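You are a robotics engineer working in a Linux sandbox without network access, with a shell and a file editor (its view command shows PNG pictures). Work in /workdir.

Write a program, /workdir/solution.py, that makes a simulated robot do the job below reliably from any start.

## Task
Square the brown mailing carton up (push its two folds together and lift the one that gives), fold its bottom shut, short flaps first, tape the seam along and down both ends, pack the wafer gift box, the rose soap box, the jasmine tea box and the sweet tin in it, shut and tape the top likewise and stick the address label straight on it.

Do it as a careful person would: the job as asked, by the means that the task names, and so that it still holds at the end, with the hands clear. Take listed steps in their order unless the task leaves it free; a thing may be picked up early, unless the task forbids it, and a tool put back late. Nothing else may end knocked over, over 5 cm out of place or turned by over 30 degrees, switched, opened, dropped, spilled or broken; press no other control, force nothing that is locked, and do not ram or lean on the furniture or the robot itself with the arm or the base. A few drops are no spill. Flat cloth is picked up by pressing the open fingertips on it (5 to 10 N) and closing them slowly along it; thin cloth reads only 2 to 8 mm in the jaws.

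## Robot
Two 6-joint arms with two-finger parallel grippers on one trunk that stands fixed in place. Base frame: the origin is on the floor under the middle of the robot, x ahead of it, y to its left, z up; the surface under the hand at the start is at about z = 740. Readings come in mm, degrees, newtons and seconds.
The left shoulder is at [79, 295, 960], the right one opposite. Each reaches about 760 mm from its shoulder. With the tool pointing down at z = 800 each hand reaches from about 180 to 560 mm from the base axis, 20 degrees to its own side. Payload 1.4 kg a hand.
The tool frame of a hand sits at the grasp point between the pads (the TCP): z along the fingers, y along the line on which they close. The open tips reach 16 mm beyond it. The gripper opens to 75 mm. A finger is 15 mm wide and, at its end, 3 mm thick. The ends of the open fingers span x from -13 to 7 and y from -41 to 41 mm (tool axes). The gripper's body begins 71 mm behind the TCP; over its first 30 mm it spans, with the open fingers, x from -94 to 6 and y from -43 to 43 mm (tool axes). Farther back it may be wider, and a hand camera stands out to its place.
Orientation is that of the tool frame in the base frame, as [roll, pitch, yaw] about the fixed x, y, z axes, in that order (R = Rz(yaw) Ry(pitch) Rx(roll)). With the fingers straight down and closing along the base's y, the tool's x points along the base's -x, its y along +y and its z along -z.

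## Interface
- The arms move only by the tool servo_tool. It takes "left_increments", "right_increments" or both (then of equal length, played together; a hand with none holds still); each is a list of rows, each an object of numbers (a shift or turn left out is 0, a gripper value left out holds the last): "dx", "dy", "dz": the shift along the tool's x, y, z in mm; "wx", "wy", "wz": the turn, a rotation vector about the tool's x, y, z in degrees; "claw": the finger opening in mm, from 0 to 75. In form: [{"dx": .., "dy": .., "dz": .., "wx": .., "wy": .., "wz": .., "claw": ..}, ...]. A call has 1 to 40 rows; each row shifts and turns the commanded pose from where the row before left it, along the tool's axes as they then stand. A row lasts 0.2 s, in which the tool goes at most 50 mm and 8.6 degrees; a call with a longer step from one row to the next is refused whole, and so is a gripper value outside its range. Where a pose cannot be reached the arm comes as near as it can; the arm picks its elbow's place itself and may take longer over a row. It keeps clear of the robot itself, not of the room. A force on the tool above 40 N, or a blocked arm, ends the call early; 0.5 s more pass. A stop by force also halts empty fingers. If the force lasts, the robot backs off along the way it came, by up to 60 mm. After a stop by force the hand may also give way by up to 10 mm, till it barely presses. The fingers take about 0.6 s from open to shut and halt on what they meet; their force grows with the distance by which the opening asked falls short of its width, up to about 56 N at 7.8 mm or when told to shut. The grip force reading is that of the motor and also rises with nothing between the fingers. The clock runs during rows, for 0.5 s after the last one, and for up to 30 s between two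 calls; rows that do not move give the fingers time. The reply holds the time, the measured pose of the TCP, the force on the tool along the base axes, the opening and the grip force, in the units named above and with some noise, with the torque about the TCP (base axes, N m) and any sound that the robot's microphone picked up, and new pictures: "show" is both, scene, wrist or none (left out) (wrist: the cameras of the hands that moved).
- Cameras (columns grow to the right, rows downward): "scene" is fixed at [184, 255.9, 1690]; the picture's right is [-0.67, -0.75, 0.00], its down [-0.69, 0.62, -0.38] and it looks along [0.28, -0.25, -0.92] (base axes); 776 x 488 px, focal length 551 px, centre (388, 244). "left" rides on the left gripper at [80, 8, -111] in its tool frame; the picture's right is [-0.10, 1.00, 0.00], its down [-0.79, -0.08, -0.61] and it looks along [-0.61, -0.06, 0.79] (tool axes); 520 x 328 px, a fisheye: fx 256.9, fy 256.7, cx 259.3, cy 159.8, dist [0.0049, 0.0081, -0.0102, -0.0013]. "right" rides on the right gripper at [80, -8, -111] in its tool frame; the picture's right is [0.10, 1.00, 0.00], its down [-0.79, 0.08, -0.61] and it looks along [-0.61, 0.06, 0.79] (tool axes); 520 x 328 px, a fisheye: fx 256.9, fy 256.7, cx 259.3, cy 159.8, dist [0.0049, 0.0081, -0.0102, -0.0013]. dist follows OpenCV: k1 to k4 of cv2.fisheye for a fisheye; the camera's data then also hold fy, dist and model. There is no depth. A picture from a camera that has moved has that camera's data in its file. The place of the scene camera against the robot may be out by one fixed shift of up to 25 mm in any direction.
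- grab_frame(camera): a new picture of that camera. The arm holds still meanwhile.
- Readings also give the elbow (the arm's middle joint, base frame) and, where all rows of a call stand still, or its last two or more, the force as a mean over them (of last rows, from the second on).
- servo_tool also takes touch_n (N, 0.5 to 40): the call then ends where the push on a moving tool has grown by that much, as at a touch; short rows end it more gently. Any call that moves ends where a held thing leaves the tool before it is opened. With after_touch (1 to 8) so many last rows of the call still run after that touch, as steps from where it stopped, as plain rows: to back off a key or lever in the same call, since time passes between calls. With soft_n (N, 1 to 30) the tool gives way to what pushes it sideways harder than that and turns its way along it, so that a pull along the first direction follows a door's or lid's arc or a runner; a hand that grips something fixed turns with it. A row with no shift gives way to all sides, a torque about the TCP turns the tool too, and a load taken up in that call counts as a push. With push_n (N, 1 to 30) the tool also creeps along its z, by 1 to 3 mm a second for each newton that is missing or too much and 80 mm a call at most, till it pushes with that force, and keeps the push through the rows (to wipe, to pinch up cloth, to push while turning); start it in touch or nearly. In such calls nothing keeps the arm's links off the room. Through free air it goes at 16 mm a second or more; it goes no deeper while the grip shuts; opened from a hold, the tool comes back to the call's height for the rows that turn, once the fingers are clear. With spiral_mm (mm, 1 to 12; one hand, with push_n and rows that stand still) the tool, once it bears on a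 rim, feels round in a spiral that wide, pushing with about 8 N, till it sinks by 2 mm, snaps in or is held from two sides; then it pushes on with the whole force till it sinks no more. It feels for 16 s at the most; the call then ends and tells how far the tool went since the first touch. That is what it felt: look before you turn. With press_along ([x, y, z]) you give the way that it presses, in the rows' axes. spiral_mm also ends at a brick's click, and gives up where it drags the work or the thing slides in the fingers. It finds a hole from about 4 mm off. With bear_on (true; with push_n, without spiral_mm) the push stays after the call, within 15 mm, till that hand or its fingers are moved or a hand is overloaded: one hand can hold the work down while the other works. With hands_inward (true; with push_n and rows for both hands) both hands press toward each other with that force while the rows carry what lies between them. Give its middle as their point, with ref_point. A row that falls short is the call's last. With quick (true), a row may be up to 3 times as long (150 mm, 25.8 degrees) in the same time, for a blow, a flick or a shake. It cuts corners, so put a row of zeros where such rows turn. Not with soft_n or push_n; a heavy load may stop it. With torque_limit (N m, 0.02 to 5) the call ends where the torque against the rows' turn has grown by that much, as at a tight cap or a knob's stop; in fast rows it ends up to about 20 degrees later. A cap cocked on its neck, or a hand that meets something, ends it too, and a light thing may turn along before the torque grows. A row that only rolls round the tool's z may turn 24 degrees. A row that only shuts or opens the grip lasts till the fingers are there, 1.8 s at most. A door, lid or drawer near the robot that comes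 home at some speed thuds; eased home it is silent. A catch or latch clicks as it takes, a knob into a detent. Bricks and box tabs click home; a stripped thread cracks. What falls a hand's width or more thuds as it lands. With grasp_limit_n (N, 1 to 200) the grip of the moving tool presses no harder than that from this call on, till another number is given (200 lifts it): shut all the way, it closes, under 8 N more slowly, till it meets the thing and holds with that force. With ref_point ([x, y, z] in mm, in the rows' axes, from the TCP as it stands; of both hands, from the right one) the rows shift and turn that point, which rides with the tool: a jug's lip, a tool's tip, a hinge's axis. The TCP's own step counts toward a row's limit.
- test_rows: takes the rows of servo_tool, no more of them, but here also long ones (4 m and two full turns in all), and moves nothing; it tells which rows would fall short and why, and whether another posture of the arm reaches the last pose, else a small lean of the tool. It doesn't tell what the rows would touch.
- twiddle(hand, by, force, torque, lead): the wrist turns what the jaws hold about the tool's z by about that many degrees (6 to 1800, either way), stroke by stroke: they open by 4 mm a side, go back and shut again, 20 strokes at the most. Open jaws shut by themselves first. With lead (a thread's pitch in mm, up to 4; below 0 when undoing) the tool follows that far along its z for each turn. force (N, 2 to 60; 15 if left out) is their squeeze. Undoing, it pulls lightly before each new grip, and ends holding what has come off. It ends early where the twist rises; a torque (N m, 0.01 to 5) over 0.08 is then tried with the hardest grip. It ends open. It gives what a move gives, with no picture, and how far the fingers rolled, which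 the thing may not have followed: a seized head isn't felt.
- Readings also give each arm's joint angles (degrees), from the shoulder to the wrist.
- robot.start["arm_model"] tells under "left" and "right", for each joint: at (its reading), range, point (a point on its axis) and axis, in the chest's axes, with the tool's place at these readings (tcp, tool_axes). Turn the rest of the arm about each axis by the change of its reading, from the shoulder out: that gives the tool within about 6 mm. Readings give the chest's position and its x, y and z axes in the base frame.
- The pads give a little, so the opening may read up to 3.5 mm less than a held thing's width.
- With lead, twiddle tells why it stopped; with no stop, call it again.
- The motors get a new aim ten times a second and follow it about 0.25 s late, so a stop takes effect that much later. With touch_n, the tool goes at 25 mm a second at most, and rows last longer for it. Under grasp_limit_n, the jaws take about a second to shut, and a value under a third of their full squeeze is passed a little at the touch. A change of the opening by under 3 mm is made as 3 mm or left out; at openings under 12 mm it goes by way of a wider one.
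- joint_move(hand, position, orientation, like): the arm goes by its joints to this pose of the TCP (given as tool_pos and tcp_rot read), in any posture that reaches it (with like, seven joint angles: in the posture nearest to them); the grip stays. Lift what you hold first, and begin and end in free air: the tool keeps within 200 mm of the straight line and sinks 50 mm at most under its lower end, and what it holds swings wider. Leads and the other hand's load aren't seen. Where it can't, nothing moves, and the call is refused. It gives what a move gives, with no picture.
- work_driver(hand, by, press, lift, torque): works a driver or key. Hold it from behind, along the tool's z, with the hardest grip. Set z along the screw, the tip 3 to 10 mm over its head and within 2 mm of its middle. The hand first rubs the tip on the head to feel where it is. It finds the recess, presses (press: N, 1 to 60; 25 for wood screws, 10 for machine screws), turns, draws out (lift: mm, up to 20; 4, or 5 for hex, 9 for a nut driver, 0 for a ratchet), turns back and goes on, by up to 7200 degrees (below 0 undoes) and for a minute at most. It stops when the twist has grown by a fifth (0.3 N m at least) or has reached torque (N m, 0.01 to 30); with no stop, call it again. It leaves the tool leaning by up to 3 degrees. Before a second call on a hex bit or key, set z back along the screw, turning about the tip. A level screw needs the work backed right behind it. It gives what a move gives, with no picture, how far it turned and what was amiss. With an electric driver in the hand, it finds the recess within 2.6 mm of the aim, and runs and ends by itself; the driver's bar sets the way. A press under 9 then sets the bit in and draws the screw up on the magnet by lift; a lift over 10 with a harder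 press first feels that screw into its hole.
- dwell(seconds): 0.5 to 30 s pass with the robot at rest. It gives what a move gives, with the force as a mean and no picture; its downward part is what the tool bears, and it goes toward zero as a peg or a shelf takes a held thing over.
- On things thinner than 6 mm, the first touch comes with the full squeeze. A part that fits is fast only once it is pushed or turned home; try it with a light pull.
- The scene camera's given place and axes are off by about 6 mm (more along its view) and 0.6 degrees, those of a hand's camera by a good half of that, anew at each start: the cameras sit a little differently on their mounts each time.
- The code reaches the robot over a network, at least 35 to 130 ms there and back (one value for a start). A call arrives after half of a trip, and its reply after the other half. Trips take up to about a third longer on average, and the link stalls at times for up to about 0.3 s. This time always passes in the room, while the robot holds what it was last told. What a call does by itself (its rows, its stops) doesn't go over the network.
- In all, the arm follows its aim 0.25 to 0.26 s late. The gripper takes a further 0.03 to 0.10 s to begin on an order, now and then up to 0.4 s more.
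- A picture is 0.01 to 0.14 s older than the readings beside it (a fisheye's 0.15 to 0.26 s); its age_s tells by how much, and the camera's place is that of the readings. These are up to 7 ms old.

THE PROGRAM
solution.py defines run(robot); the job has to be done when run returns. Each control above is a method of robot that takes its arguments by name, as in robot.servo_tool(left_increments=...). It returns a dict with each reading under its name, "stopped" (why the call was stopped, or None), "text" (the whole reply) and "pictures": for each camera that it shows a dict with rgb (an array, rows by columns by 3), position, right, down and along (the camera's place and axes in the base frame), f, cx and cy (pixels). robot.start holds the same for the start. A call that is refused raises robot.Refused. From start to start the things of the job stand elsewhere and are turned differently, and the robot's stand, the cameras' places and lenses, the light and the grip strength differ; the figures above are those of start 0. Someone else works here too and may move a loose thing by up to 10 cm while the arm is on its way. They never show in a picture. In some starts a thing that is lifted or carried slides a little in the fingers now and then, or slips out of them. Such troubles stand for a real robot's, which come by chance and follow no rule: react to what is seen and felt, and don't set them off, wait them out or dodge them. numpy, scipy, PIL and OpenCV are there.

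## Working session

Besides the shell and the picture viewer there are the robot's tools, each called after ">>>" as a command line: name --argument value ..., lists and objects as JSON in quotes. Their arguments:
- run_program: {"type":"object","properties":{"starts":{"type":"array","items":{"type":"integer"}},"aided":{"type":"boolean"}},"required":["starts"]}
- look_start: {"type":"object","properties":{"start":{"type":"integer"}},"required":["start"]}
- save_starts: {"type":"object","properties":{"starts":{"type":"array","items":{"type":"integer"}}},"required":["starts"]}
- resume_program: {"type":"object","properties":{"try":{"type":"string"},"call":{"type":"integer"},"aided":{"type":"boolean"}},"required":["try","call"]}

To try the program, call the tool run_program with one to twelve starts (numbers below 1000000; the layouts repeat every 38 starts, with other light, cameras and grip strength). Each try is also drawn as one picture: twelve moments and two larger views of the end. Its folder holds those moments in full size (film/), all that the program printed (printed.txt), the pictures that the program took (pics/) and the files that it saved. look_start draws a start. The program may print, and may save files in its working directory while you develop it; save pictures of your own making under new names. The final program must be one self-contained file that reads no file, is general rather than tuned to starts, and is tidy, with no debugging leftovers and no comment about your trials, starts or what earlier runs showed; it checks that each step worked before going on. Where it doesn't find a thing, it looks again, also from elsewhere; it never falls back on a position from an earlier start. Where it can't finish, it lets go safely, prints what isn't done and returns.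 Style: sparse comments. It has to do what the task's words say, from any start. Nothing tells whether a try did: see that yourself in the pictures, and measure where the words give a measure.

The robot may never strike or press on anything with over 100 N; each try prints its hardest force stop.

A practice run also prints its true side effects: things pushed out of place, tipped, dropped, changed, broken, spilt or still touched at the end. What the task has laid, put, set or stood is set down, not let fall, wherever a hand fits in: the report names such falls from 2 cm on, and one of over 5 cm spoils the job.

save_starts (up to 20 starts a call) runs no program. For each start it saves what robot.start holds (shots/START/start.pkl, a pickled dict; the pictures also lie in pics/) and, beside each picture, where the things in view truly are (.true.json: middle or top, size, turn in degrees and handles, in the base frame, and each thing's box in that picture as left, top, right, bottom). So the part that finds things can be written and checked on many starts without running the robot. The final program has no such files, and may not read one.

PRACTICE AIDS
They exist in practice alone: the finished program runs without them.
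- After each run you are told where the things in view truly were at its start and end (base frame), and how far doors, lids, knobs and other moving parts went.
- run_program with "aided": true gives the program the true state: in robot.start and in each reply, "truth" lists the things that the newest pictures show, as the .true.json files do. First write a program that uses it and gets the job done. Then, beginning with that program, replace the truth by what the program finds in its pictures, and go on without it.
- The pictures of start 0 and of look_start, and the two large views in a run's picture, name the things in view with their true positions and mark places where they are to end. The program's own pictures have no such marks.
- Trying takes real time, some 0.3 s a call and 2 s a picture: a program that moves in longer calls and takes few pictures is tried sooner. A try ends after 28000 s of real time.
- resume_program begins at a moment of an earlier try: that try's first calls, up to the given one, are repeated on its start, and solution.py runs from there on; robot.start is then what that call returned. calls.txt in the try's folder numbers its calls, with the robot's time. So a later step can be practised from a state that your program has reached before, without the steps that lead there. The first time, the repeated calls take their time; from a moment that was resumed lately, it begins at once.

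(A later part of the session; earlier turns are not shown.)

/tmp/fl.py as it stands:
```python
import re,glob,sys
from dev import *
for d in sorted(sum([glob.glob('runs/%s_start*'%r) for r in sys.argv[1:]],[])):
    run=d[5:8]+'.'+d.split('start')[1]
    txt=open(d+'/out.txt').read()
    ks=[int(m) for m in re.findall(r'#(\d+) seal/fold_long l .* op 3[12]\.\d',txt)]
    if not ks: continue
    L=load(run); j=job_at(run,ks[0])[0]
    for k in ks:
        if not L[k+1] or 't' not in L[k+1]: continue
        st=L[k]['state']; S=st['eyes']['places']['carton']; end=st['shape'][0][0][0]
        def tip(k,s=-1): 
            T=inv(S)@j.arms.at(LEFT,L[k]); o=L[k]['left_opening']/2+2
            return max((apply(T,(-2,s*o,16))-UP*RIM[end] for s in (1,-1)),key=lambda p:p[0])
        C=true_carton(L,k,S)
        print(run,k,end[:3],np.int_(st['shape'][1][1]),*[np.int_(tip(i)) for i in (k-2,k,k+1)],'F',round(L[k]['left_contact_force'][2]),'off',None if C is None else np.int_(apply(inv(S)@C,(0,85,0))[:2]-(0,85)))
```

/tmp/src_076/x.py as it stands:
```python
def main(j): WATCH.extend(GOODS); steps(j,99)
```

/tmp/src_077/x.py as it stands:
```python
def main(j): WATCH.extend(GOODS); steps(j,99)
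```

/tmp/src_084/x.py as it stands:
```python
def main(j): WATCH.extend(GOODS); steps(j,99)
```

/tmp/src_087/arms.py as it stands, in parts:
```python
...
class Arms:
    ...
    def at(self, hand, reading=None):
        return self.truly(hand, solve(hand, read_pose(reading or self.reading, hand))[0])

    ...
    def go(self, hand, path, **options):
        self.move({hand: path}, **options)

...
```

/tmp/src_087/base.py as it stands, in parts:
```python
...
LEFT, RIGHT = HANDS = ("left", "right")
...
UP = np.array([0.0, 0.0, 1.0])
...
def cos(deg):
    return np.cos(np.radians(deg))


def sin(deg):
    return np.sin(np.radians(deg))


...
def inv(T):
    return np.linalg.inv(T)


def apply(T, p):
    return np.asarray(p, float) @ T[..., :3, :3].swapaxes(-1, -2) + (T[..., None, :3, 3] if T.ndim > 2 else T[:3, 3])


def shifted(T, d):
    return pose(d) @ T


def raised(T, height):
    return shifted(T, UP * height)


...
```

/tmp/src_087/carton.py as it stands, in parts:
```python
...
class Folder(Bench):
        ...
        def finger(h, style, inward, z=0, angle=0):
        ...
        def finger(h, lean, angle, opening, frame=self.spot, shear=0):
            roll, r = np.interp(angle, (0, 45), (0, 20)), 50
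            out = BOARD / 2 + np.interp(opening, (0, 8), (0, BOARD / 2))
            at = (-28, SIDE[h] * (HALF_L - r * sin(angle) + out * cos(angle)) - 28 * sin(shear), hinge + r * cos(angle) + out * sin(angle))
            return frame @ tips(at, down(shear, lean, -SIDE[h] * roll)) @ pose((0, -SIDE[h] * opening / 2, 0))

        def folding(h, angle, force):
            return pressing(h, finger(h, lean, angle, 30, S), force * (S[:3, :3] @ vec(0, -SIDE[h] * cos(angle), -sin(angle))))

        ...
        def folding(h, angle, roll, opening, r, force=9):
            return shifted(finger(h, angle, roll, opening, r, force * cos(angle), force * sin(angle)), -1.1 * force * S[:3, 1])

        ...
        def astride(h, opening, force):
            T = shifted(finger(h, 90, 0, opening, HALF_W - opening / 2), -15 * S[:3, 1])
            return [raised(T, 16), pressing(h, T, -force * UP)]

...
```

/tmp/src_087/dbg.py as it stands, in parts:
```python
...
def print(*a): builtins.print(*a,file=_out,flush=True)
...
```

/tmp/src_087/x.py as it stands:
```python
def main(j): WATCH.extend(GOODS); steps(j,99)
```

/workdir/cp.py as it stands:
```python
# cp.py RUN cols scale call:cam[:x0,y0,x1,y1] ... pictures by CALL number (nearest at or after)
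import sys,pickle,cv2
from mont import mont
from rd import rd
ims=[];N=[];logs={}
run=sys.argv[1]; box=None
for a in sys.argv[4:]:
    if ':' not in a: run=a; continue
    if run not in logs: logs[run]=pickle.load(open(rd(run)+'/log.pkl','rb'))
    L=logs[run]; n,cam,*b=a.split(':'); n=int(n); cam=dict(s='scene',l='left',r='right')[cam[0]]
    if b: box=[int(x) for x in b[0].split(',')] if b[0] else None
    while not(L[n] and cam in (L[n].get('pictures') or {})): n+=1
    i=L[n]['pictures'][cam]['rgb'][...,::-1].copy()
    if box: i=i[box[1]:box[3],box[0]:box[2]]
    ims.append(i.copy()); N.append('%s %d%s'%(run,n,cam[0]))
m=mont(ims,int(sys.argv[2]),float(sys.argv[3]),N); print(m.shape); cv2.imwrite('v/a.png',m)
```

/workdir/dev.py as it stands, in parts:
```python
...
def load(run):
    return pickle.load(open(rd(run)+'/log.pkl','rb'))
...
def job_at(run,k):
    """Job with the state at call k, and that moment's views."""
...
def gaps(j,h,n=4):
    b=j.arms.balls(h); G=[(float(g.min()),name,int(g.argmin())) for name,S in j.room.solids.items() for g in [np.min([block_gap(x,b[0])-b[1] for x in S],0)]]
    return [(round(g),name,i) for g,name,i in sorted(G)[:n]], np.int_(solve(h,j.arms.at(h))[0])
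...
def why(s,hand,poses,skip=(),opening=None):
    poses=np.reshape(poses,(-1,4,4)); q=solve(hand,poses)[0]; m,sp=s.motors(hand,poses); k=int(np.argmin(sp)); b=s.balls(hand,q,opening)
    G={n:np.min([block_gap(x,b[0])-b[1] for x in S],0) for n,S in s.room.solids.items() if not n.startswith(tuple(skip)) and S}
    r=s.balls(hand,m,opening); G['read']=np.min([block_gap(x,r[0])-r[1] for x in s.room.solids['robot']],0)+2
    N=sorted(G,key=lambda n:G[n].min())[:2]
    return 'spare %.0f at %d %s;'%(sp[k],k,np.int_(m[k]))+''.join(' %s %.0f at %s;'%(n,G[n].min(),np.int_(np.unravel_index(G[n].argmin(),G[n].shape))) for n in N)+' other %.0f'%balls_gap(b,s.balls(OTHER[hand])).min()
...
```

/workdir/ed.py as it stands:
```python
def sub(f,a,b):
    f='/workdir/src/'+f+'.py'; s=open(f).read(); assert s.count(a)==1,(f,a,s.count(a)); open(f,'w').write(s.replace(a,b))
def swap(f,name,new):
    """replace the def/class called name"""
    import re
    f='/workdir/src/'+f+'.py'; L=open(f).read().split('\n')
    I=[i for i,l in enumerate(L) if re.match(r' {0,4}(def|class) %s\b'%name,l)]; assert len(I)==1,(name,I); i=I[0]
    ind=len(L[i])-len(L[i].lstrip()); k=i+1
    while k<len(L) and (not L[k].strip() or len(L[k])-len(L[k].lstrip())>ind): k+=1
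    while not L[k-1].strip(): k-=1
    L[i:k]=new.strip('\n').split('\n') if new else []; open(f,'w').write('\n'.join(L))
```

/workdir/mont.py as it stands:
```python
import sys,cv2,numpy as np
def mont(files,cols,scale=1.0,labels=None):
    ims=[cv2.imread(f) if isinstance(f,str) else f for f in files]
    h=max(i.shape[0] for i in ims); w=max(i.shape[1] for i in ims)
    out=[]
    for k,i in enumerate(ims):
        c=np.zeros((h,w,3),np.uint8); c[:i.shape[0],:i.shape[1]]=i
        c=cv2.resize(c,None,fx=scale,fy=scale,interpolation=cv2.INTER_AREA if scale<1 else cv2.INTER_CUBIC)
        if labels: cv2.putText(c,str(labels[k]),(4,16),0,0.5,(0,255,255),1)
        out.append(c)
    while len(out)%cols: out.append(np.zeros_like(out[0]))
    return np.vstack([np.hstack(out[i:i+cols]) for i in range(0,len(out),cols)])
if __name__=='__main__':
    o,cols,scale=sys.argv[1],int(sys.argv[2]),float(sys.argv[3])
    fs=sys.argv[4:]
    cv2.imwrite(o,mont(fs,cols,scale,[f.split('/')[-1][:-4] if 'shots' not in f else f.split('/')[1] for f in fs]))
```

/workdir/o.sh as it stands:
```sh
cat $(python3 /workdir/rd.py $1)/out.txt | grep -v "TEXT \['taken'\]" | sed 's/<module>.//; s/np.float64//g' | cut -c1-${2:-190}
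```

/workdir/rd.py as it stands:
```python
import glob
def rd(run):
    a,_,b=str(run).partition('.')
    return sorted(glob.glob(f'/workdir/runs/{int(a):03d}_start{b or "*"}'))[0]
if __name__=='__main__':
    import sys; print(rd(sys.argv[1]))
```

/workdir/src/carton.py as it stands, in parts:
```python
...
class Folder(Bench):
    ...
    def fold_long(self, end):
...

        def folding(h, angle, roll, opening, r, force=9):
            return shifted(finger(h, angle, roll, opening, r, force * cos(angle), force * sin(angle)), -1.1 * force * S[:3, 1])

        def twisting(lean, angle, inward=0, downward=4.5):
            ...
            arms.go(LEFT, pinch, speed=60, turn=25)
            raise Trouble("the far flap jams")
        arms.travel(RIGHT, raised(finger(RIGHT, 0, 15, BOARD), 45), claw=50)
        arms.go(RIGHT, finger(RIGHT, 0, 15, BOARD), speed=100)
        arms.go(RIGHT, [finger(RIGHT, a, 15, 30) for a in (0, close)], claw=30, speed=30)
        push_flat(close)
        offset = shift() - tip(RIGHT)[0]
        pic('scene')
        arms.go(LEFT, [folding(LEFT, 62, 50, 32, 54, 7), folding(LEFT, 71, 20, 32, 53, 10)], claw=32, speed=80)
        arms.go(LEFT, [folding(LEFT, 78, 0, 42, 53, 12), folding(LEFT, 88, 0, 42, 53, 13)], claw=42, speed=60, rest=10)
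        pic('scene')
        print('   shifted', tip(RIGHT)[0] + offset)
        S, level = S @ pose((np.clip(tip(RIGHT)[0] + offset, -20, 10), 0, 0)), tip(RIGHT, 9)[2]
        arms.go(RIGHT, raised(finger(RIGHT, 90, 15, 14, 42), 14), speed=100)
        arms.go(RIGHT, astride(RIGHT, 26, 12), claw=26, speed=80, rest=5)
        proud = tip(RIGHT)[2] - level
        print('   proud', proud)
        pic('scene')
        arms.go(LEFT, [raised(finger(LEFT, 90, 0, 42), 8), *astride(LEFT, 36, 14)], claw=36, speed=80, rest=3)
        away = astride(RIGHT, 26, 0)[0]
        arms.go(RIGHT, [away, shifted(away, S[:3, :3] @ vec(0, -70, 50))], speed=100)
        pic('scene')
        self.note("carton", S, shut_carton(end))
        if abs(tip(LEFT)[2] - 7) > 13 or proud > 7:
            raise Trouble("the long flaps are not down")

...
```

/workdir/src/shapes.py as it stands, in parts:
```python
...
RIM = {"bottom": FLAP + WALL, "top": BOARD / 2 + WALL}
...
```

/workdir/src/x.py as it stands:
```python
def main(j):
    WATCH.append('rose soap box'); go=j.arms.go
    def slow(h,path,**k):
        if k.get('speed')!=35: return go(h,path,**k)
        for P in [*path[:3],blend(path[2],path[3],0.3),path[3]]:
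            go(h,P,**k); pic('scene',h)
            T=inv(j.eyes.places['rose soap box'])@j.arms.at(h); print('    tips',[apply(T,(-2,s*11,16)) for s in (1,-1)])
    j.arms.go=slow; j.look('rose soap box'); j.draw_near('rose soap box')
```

View /workdir/v/a.png

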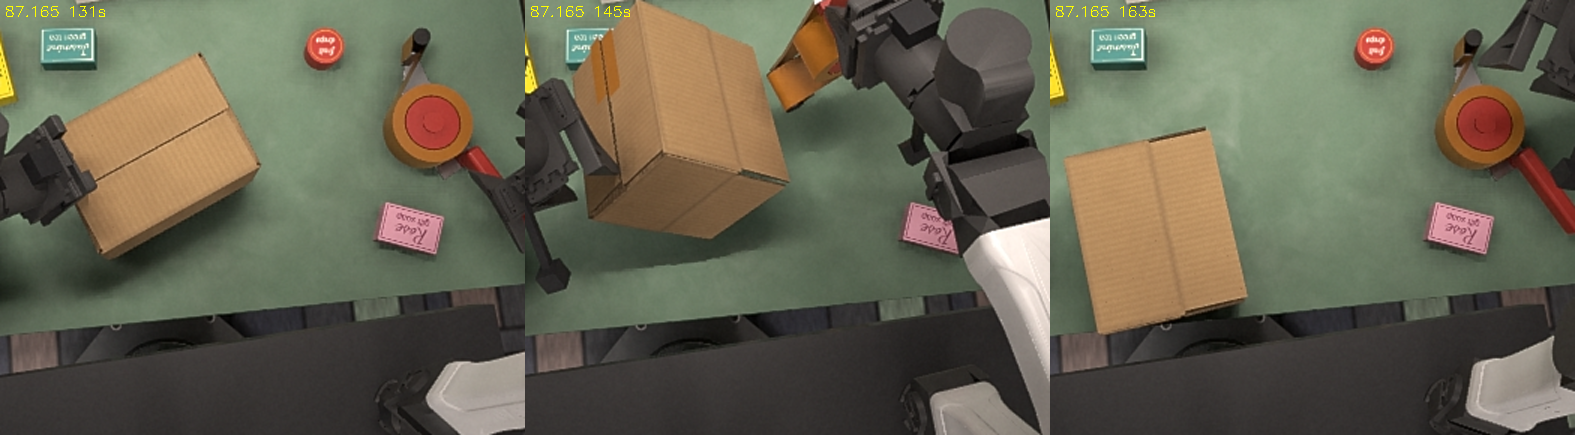

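```bash
cd /workdir && export OMP_NUM_THREADS=1; python3 - <<'E'
from dev import *
L=load('87.165'); j=job_at('87.165',138)[0]; S=j.eyes.places['carton']
for k in list(range(119,146)):
    if 't' in L[k]:
        T=inv(S)@j.arms.at(LEFT,L[k]); o=L[k]['left_opening']/2+2
        print(k,*[np.int_(apply(T,(-2,s*o,16))-UP*RIM['bottom']) for s in (1,-1)],np.int_(S[:3,:3].T@L[k]['left_contact_force']),np.int_(S[:3,:3].T@L[k]['right_contact_force']),L[k].get('heard'))
for k in (131,145):
    for t in L[k]['truth']:
        if 'wall' in t['name'] or 'bottom' in t['name']: print(k,t['name'][21:],np.int_(apply(inv(S),t['centre'])),end='; ')
    print()
E
python3 cp.py 87.165 2 3 131:scene:250,170,420,300 145:scene:250,170,420,300
```

```text
119 [37 86 38] [33 86 33] [ 2 -2  0] [ 1  0 12] None
120 [31 85 30] [27 85 24] [ 0 -1  3] [ 0  1 11] None
122 [26 82 13] [-6 82  2] [1 2 8] [-1  0 11] None
123 [37 83  5] [-9 82  4] [ 0  3 13] [0 0 9] None
125 [37 83  5] [-9 82  4] [ 0  2 12] [ 0  0 -1] None
126 [36 84  4] [-9 82  3] [ 1  1 10] [ 0  0 11] None
128 [25 85  3] [-14  83   2] [ 0  5 16] [0 0 9] None
129 [25 84  3] [-14  83   2] [ 0  5 16] [-4  2 -1] None
131 [25 84  3] [-14  83   2] [ 0  5 17] [0 0 0] None
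134 [25 84  3] [-14  83   2] [ 1  4 15] [0 0 2] None
135 [25 84  3] [-14  83   2] [ 0  4 15] [1 0 0] None
136 [25 84  3] [-14  83   2] [ 1  4 16] [-1 -1  3] None
137 [25 84  3] [-14  83   2] [ 0  4 16] [ 0  0 -6] None
138 [25 84  3] [-14  83   2] [ 0  3 15] [ 0  0 -5] None
139 [25 84  3] [-14  83   2] [ 1  4 16] [0 0 5] rip
140 [25 84  3] [-14  83   2] [ 0  4 15] [ 0 -1  5] rip, rip
141 [25 84  3] [-14  83   2] [ 0  5 17] [-1  0 -5] snap
142 [ 23 128  54] [-16 126  54] [ 2 -2  0] [ 0  0 -5] None
143 [ 23 128  54] [-16 126  54] [ 0  0 -1] [ 2  0 -2] None
144 [ -2 126  29] [-2 68 56] [ 1 -1  2] [ 0  0 -1] None
131 left bottom flap [ -8  73 173]; 131 left wall [ -7 111 126]; 131 back bottom flap [ 33   3 178]; 131 front bottom flap [-43   6 177]; 131 back wall [ 71   4 126]; 131 right bottom flap [ -1 -63 173]; 
145 left bottom flap [  4  63 223]; 145 left wall [-50  43 207]; 145 back bottom flap [ 67  76 172]; 145 front bottom flap [ 68  22 228]; 145 back wall [ 41  68 113]; 145 right bottom flap [126  28 172]; 
(390, 1020, 3)
```

View /workdir/v/a.png

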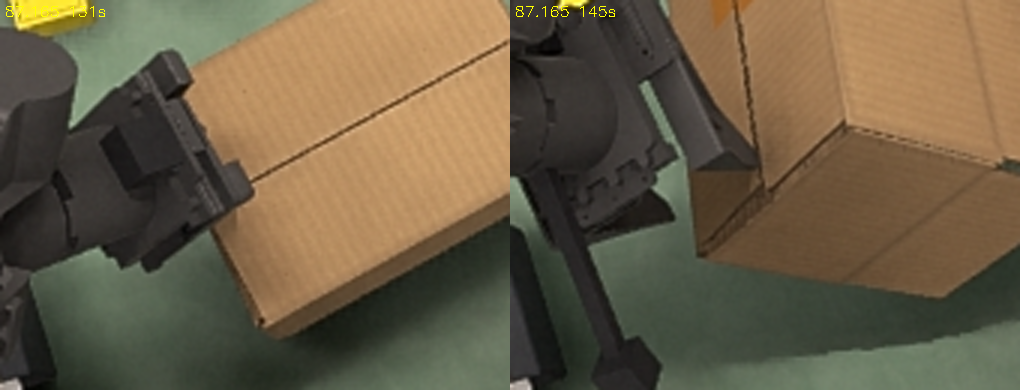

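```bash
cd /workdir && export OMP_NUM_THREADS=1; python3 - <<'E'
from ed import *
sub('carton',"""        arms.go(LEFT, [folding(LEFT, 62, 50, 32, 54, 7), folding(LEFT, 71, 20, 32, 53, 10)], claw=32, speed=80)
        arms.go(LEFT, [folding(LEFT, 78, 0, 42, 53, 12), folding(LEFT, 88, 0, 42, 53, 13)], claw=42, speed=60, rest=10)
""","""        arms.go(LEFT, [folding(62, 50, 32, 6.5), folding(66, 12, 32, 7)], claw=32, speed=80)
        arms.go(LEFT, [folding(angle, 0, 52, force) for angle, force in ((70, 8), (78, 12), (88, 13))], claw=52, speed=60, rest=10)
""")
sub('carton',"""        def folding(h, angle, roll, opening, r, force=9):
            return shifted(finger(h, angle, roll, opening, r, force * cos(angle), force * sin(angle)), -1.1 * force * S[:3, 1])
""","""        def folding(angle, roll, opening, force):
            return shifted(finger(LEFT, angle, roll, opening, 54, force * cos(angle), force * sin(angle)), -1.1 * force * S[:3, 1])
""")
sub('carton',"[raised(finger(LEFT, 90, 0, 42), 8), *astride(LEFT, 36, 14)], claw=36","[raised(finger(LEFT, 90, 0, 52), 8), *astride(LEFT, 46, 14)], claw=46")
E
python3 - 087 < /tmp/fl.py | cut -c1-70 | awk 'NR<=20' ; sh o.sh 087.100 130 | grep -B22 -A3 "force on the tool passed" | grep -E "^#|^   carton|^   wafer|TEXT|moved" | cut -c1-110| tail -14
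```

```text
087.100 122 bot -1 [27 85 29] [20 83 11] [19 78  1] F 6 off [-4  8]
087.100 524 top 0 [28 85 28] [23 84 15] [14 78  1] F 7 off [-12   6]
087.105 102 bot -1 [26 86 28] [19 85 12] [19 77  3] F 7 off [-9  5]
087.105 526 top 0 [26 85 29] [23 86 15] [13 77  3] F 4 off [-3  4]
087.124 92 bot -1 [29 87 29] [22 85 12] [20 79  2] F 8 off [-3  6]
087.124 507 top 1 [29 85 28] [24 85 13] [38 87  5] F 4 off [0 4]
087.125 113 bot -1 [26 86 30] [17 83 10] [18 78  2] F 8 off [-5  1]
087.125 603 top 0 [27 86 30] [25 87 14] [15 77  3] F 6 off [-2  1]
087.129 138 bot -3 [26 84 30] [18 82 12] [18 78  2] F 7 off [0 3]
087.132 107 bot -2 [28 85 31] [23 84 14] [20 76  4] F 8 off [-1  1]
087.135 125 bot -1 [27 84 30] [22 84 13] [18 77  4] F 9 off [-7 -2]
087.135 501 top 1 [30 85 30] [27 85 15] [40 87  7] F 6 off [-6 -2]
087.136 159 bot -2 [25 86 31] [18 84 12] [18 81  2] F 6 off [-2  2]
087.136 569 top 0 [27 86 31] [27 86 14] [18 78  3] F 5 off [0 0]
087.165 122 bot -2 [26 85 30] [21 82 13] [32 83  5] F 9 off [-1  6]
087.169 109 bot -1 [28 85 30] [21 84 11] [21 76  3] F 6 off [-7  3]
087.169 518 top 2 [29 84 30] [27 85 14] [21 78  3] F 6 off [-12   1]
#391 park/travel r t 694.6 [ 298 -417  976] e [-2  3 -4] F [ 1.4 -0.4  1.4] op 74.6
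   carton [(1101, 0.9, 138, 0)] [411 -49] -150 [0 1 0 1 0]
   carton [(1118, 0.91, 144, 0)] [411 -49] 29 [0 1 0 1 0]
#395 hover/travel r t 703.8 [327 161 856] e [1 9 7] F [ 0.9  1.4 -0.9] op 74.6
#398 pack/pick r t 705.4 [322 164 830] e [ 0 10  9] F [0.7 0.  1.3] op 74.6
#399 pick/settle r t 706.6 [322 165 808] e [ 0 11 29] F [ 0.6 -0.1  1. ] op 74.6
  TEXT ['stopped in row 4 (right hand): the force on the tool passed its limit at 40 N (the readings are from 
#400 let_go/let_go r t 707.5 [323 165 808] e [-2 10  6] F [ 0.8 -0.6  1. ] op 74.6
#401 let_go/let_go r t 709.3 [316 164 895] e [-1  8  0] F [-1.2 -4.4 -2. ] op 74.6
```

```bash
cd /workdir && export OMP_NUM_THREADS=1; sed -n '/^def arm_balls/,/^def find_route/p' src/room.py; python3 - <<'E'
from dev import *
L=load('87.100'); j=job_at('87.100',398)[0]
h,G=j.failed[-1]; print(why(j.arms,RIGHT,[G],('jasm',),75), G[:3,:3].round(2).tolist(),G[:3,3])
print(gaps(j,RIGHT,5)); print([l for l in L[399]['text'].split('\n') if 'stopped' in l]); print(L[399]['right_elbow'])
print({n:np.int_(T[:3,3]) for n,T in j.eyes.places.items()})
E
python3 cp.py 87.100 2 1 396:scene 397:right
```

```text
def arm_balls(hand, q, on_tool):
    """Middles and radii of balls that cover an arm and what rides on its tool."""
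    T, places, turns = chain(hand, q)
    shoulder, elbow, wrist, cross = (places[..., i, :] for i in (1, 2, 3, 4))
    knee = elbow + 55 * np.cross(unit(wrist - elbow), turns[..., 2, :])
    ahead = -turns[..., 4, :]
    links = [(cross + 65 * ahead, 36), (wrist + 45 * ahead, 38), (wrist, 42), (elbow, 55)]
    links += [(wrist + (knee - wrist) * s, 38) for s in (0.2, 0.4, 0.6, 0.8)]
    links += [(shoulder + (elbow - shoulder) * s, 52) for s in (0.25, 0.5, 0.75)]
    tool = np.einsum("...ij,nj->...ni", T[..., :3, :3], on_tool[:, :3]) + T[..., None, :3, 3]
    return (np.concatenate([tool, np.stack([p for p, _ in links], -2)], -2),
            np.concatenate([on_tool[:, 3], [r for _, r in links]]))


class Room:
    """What the arms must keep clear of."""

    def __init__(self):
        self.solids = {"table": [block(pose(), (100, -1200, 500), (1500, 1200, TABLE))],
                       "robot": [block(pose(), (-300, -445, 700), (172, 445, 864)),
                                 *(block(pose((60, y, 0)), (-50, -60, 800), (48, 60, 915)) for y in (-300, 300)),
                                 block(pose(), (-300, -170, 700), (0, 170, 1800))]}

    def gap(self, points, radii, skip=()):
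        least = np.full(points.shape[:-2], 1e3)
        for name, solids in self.solids.items():
            if not name.startswith(tuple(skip)):
                for solid in solids:
                    least = np.minimum(least, (block_gap(solid, points) - radii).min(-1))
        return least


def balls_gap(a, b):
    squares = norm(a[0])[..., :, None] ** 2 + norm(b[0])[..., None, :] ** 2 - 2 * a[0] @ b[0].swapaxes(-1, -2)
    return (np.sqrt(np.abs(squares)) - a[1][:, None] - b[1]).min((-1, -2))


def own_gap(balls):
    """How far a hand keeps from its own upper arm."""
    middles, radii = balls
    return balls_gap((middles[..., :-11, :], radii[:-11]), (middles[..., -3:, :], radii[-3:])) - 10


def find_route(start, goal, gap, margin):
spare 11 at 0 [  71   61   63   49  111 -105]; feeder 3 at [ 0 16]; table 23 at [0 0]; other 98 [[0.92, -0.09, 0.38], [-0.09, -1.0, -0.04], [0.38, 0.0, -0.92]] [322.3 154.4 778.6]
([(17, 'feeder', 14), (29, 'robot', 10), (32, 'jasmine tea box', 0), (68, 'table', 0), (73, 'carton', 0)], array([  70,   56,   62,   54,  111, -104]))
['stopped in row 4 (right hand): the force on the tool passed its limit at 40 N (the readings are from after the stop); the commanded pose is now the measured one']
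[139.0, -65.9, 1094.0]
{'feeder': array([309, 276, 740]), 'leaflet': array([796,  20, 740]), 'jasmine tea box': array([338, 152, 740]), 'sweet tin': array([ 645, -122,  740]), 'carton': array([411, -49, 740]), 'gun': array([ 411, -322,  740])}
(488, 1552, 3)
```

View /workdir/v/a.png

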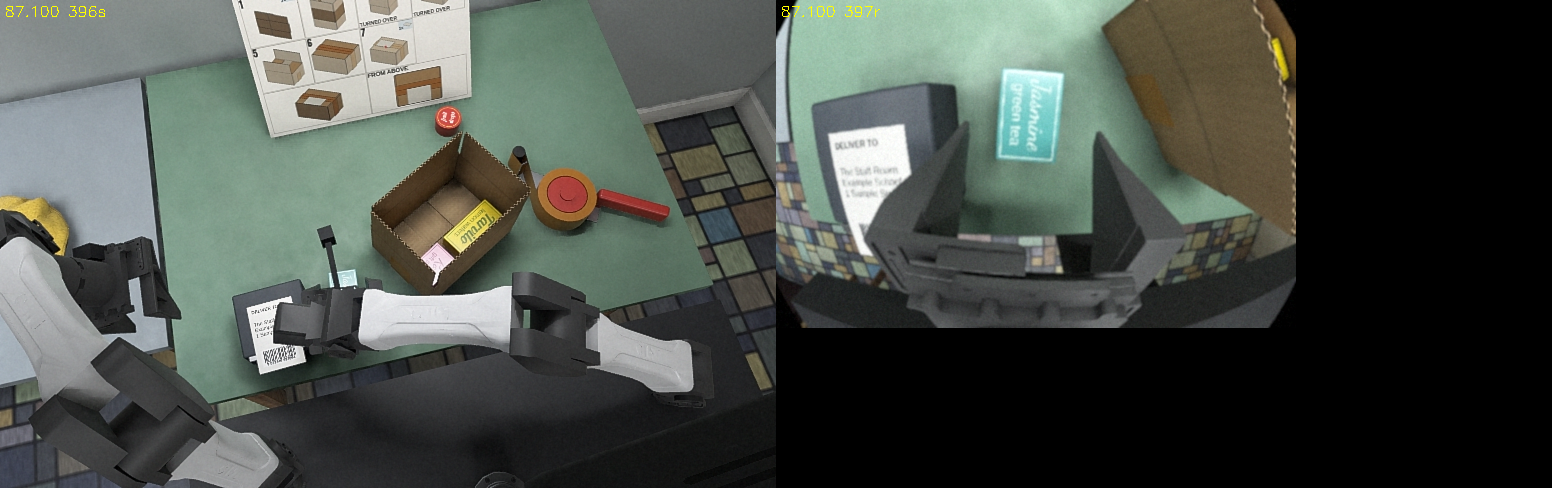

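```bash
cd /workdir && cp /tmp/x_steps.py src/x.py && python3 xb.py && FAST=1 sh dall.sh 15 7 33 21 | cut -c1-160 && rm -rf /tmp/src_089 && cp -r src /tmp/src_089 && cp /tmp/fl.py fl.py
```

```text
7 spot [410. -70.] steps 16 |  shift rose soap box left drag cost 8.2 [740 75] 64 -> [695 105] 18 z  | DRY drew rose soap box |  shift rose soap box left drag c
15 spot [440. -40.] steps 16 |  shift rose soap box left drag cost 6.1 [696 52] 82 -> [695 70] 142 z  | DRY drew rose soap box |
21 spot [410. -70.] steps 16 |
33 spot [440. -50.] steps 16 |
```

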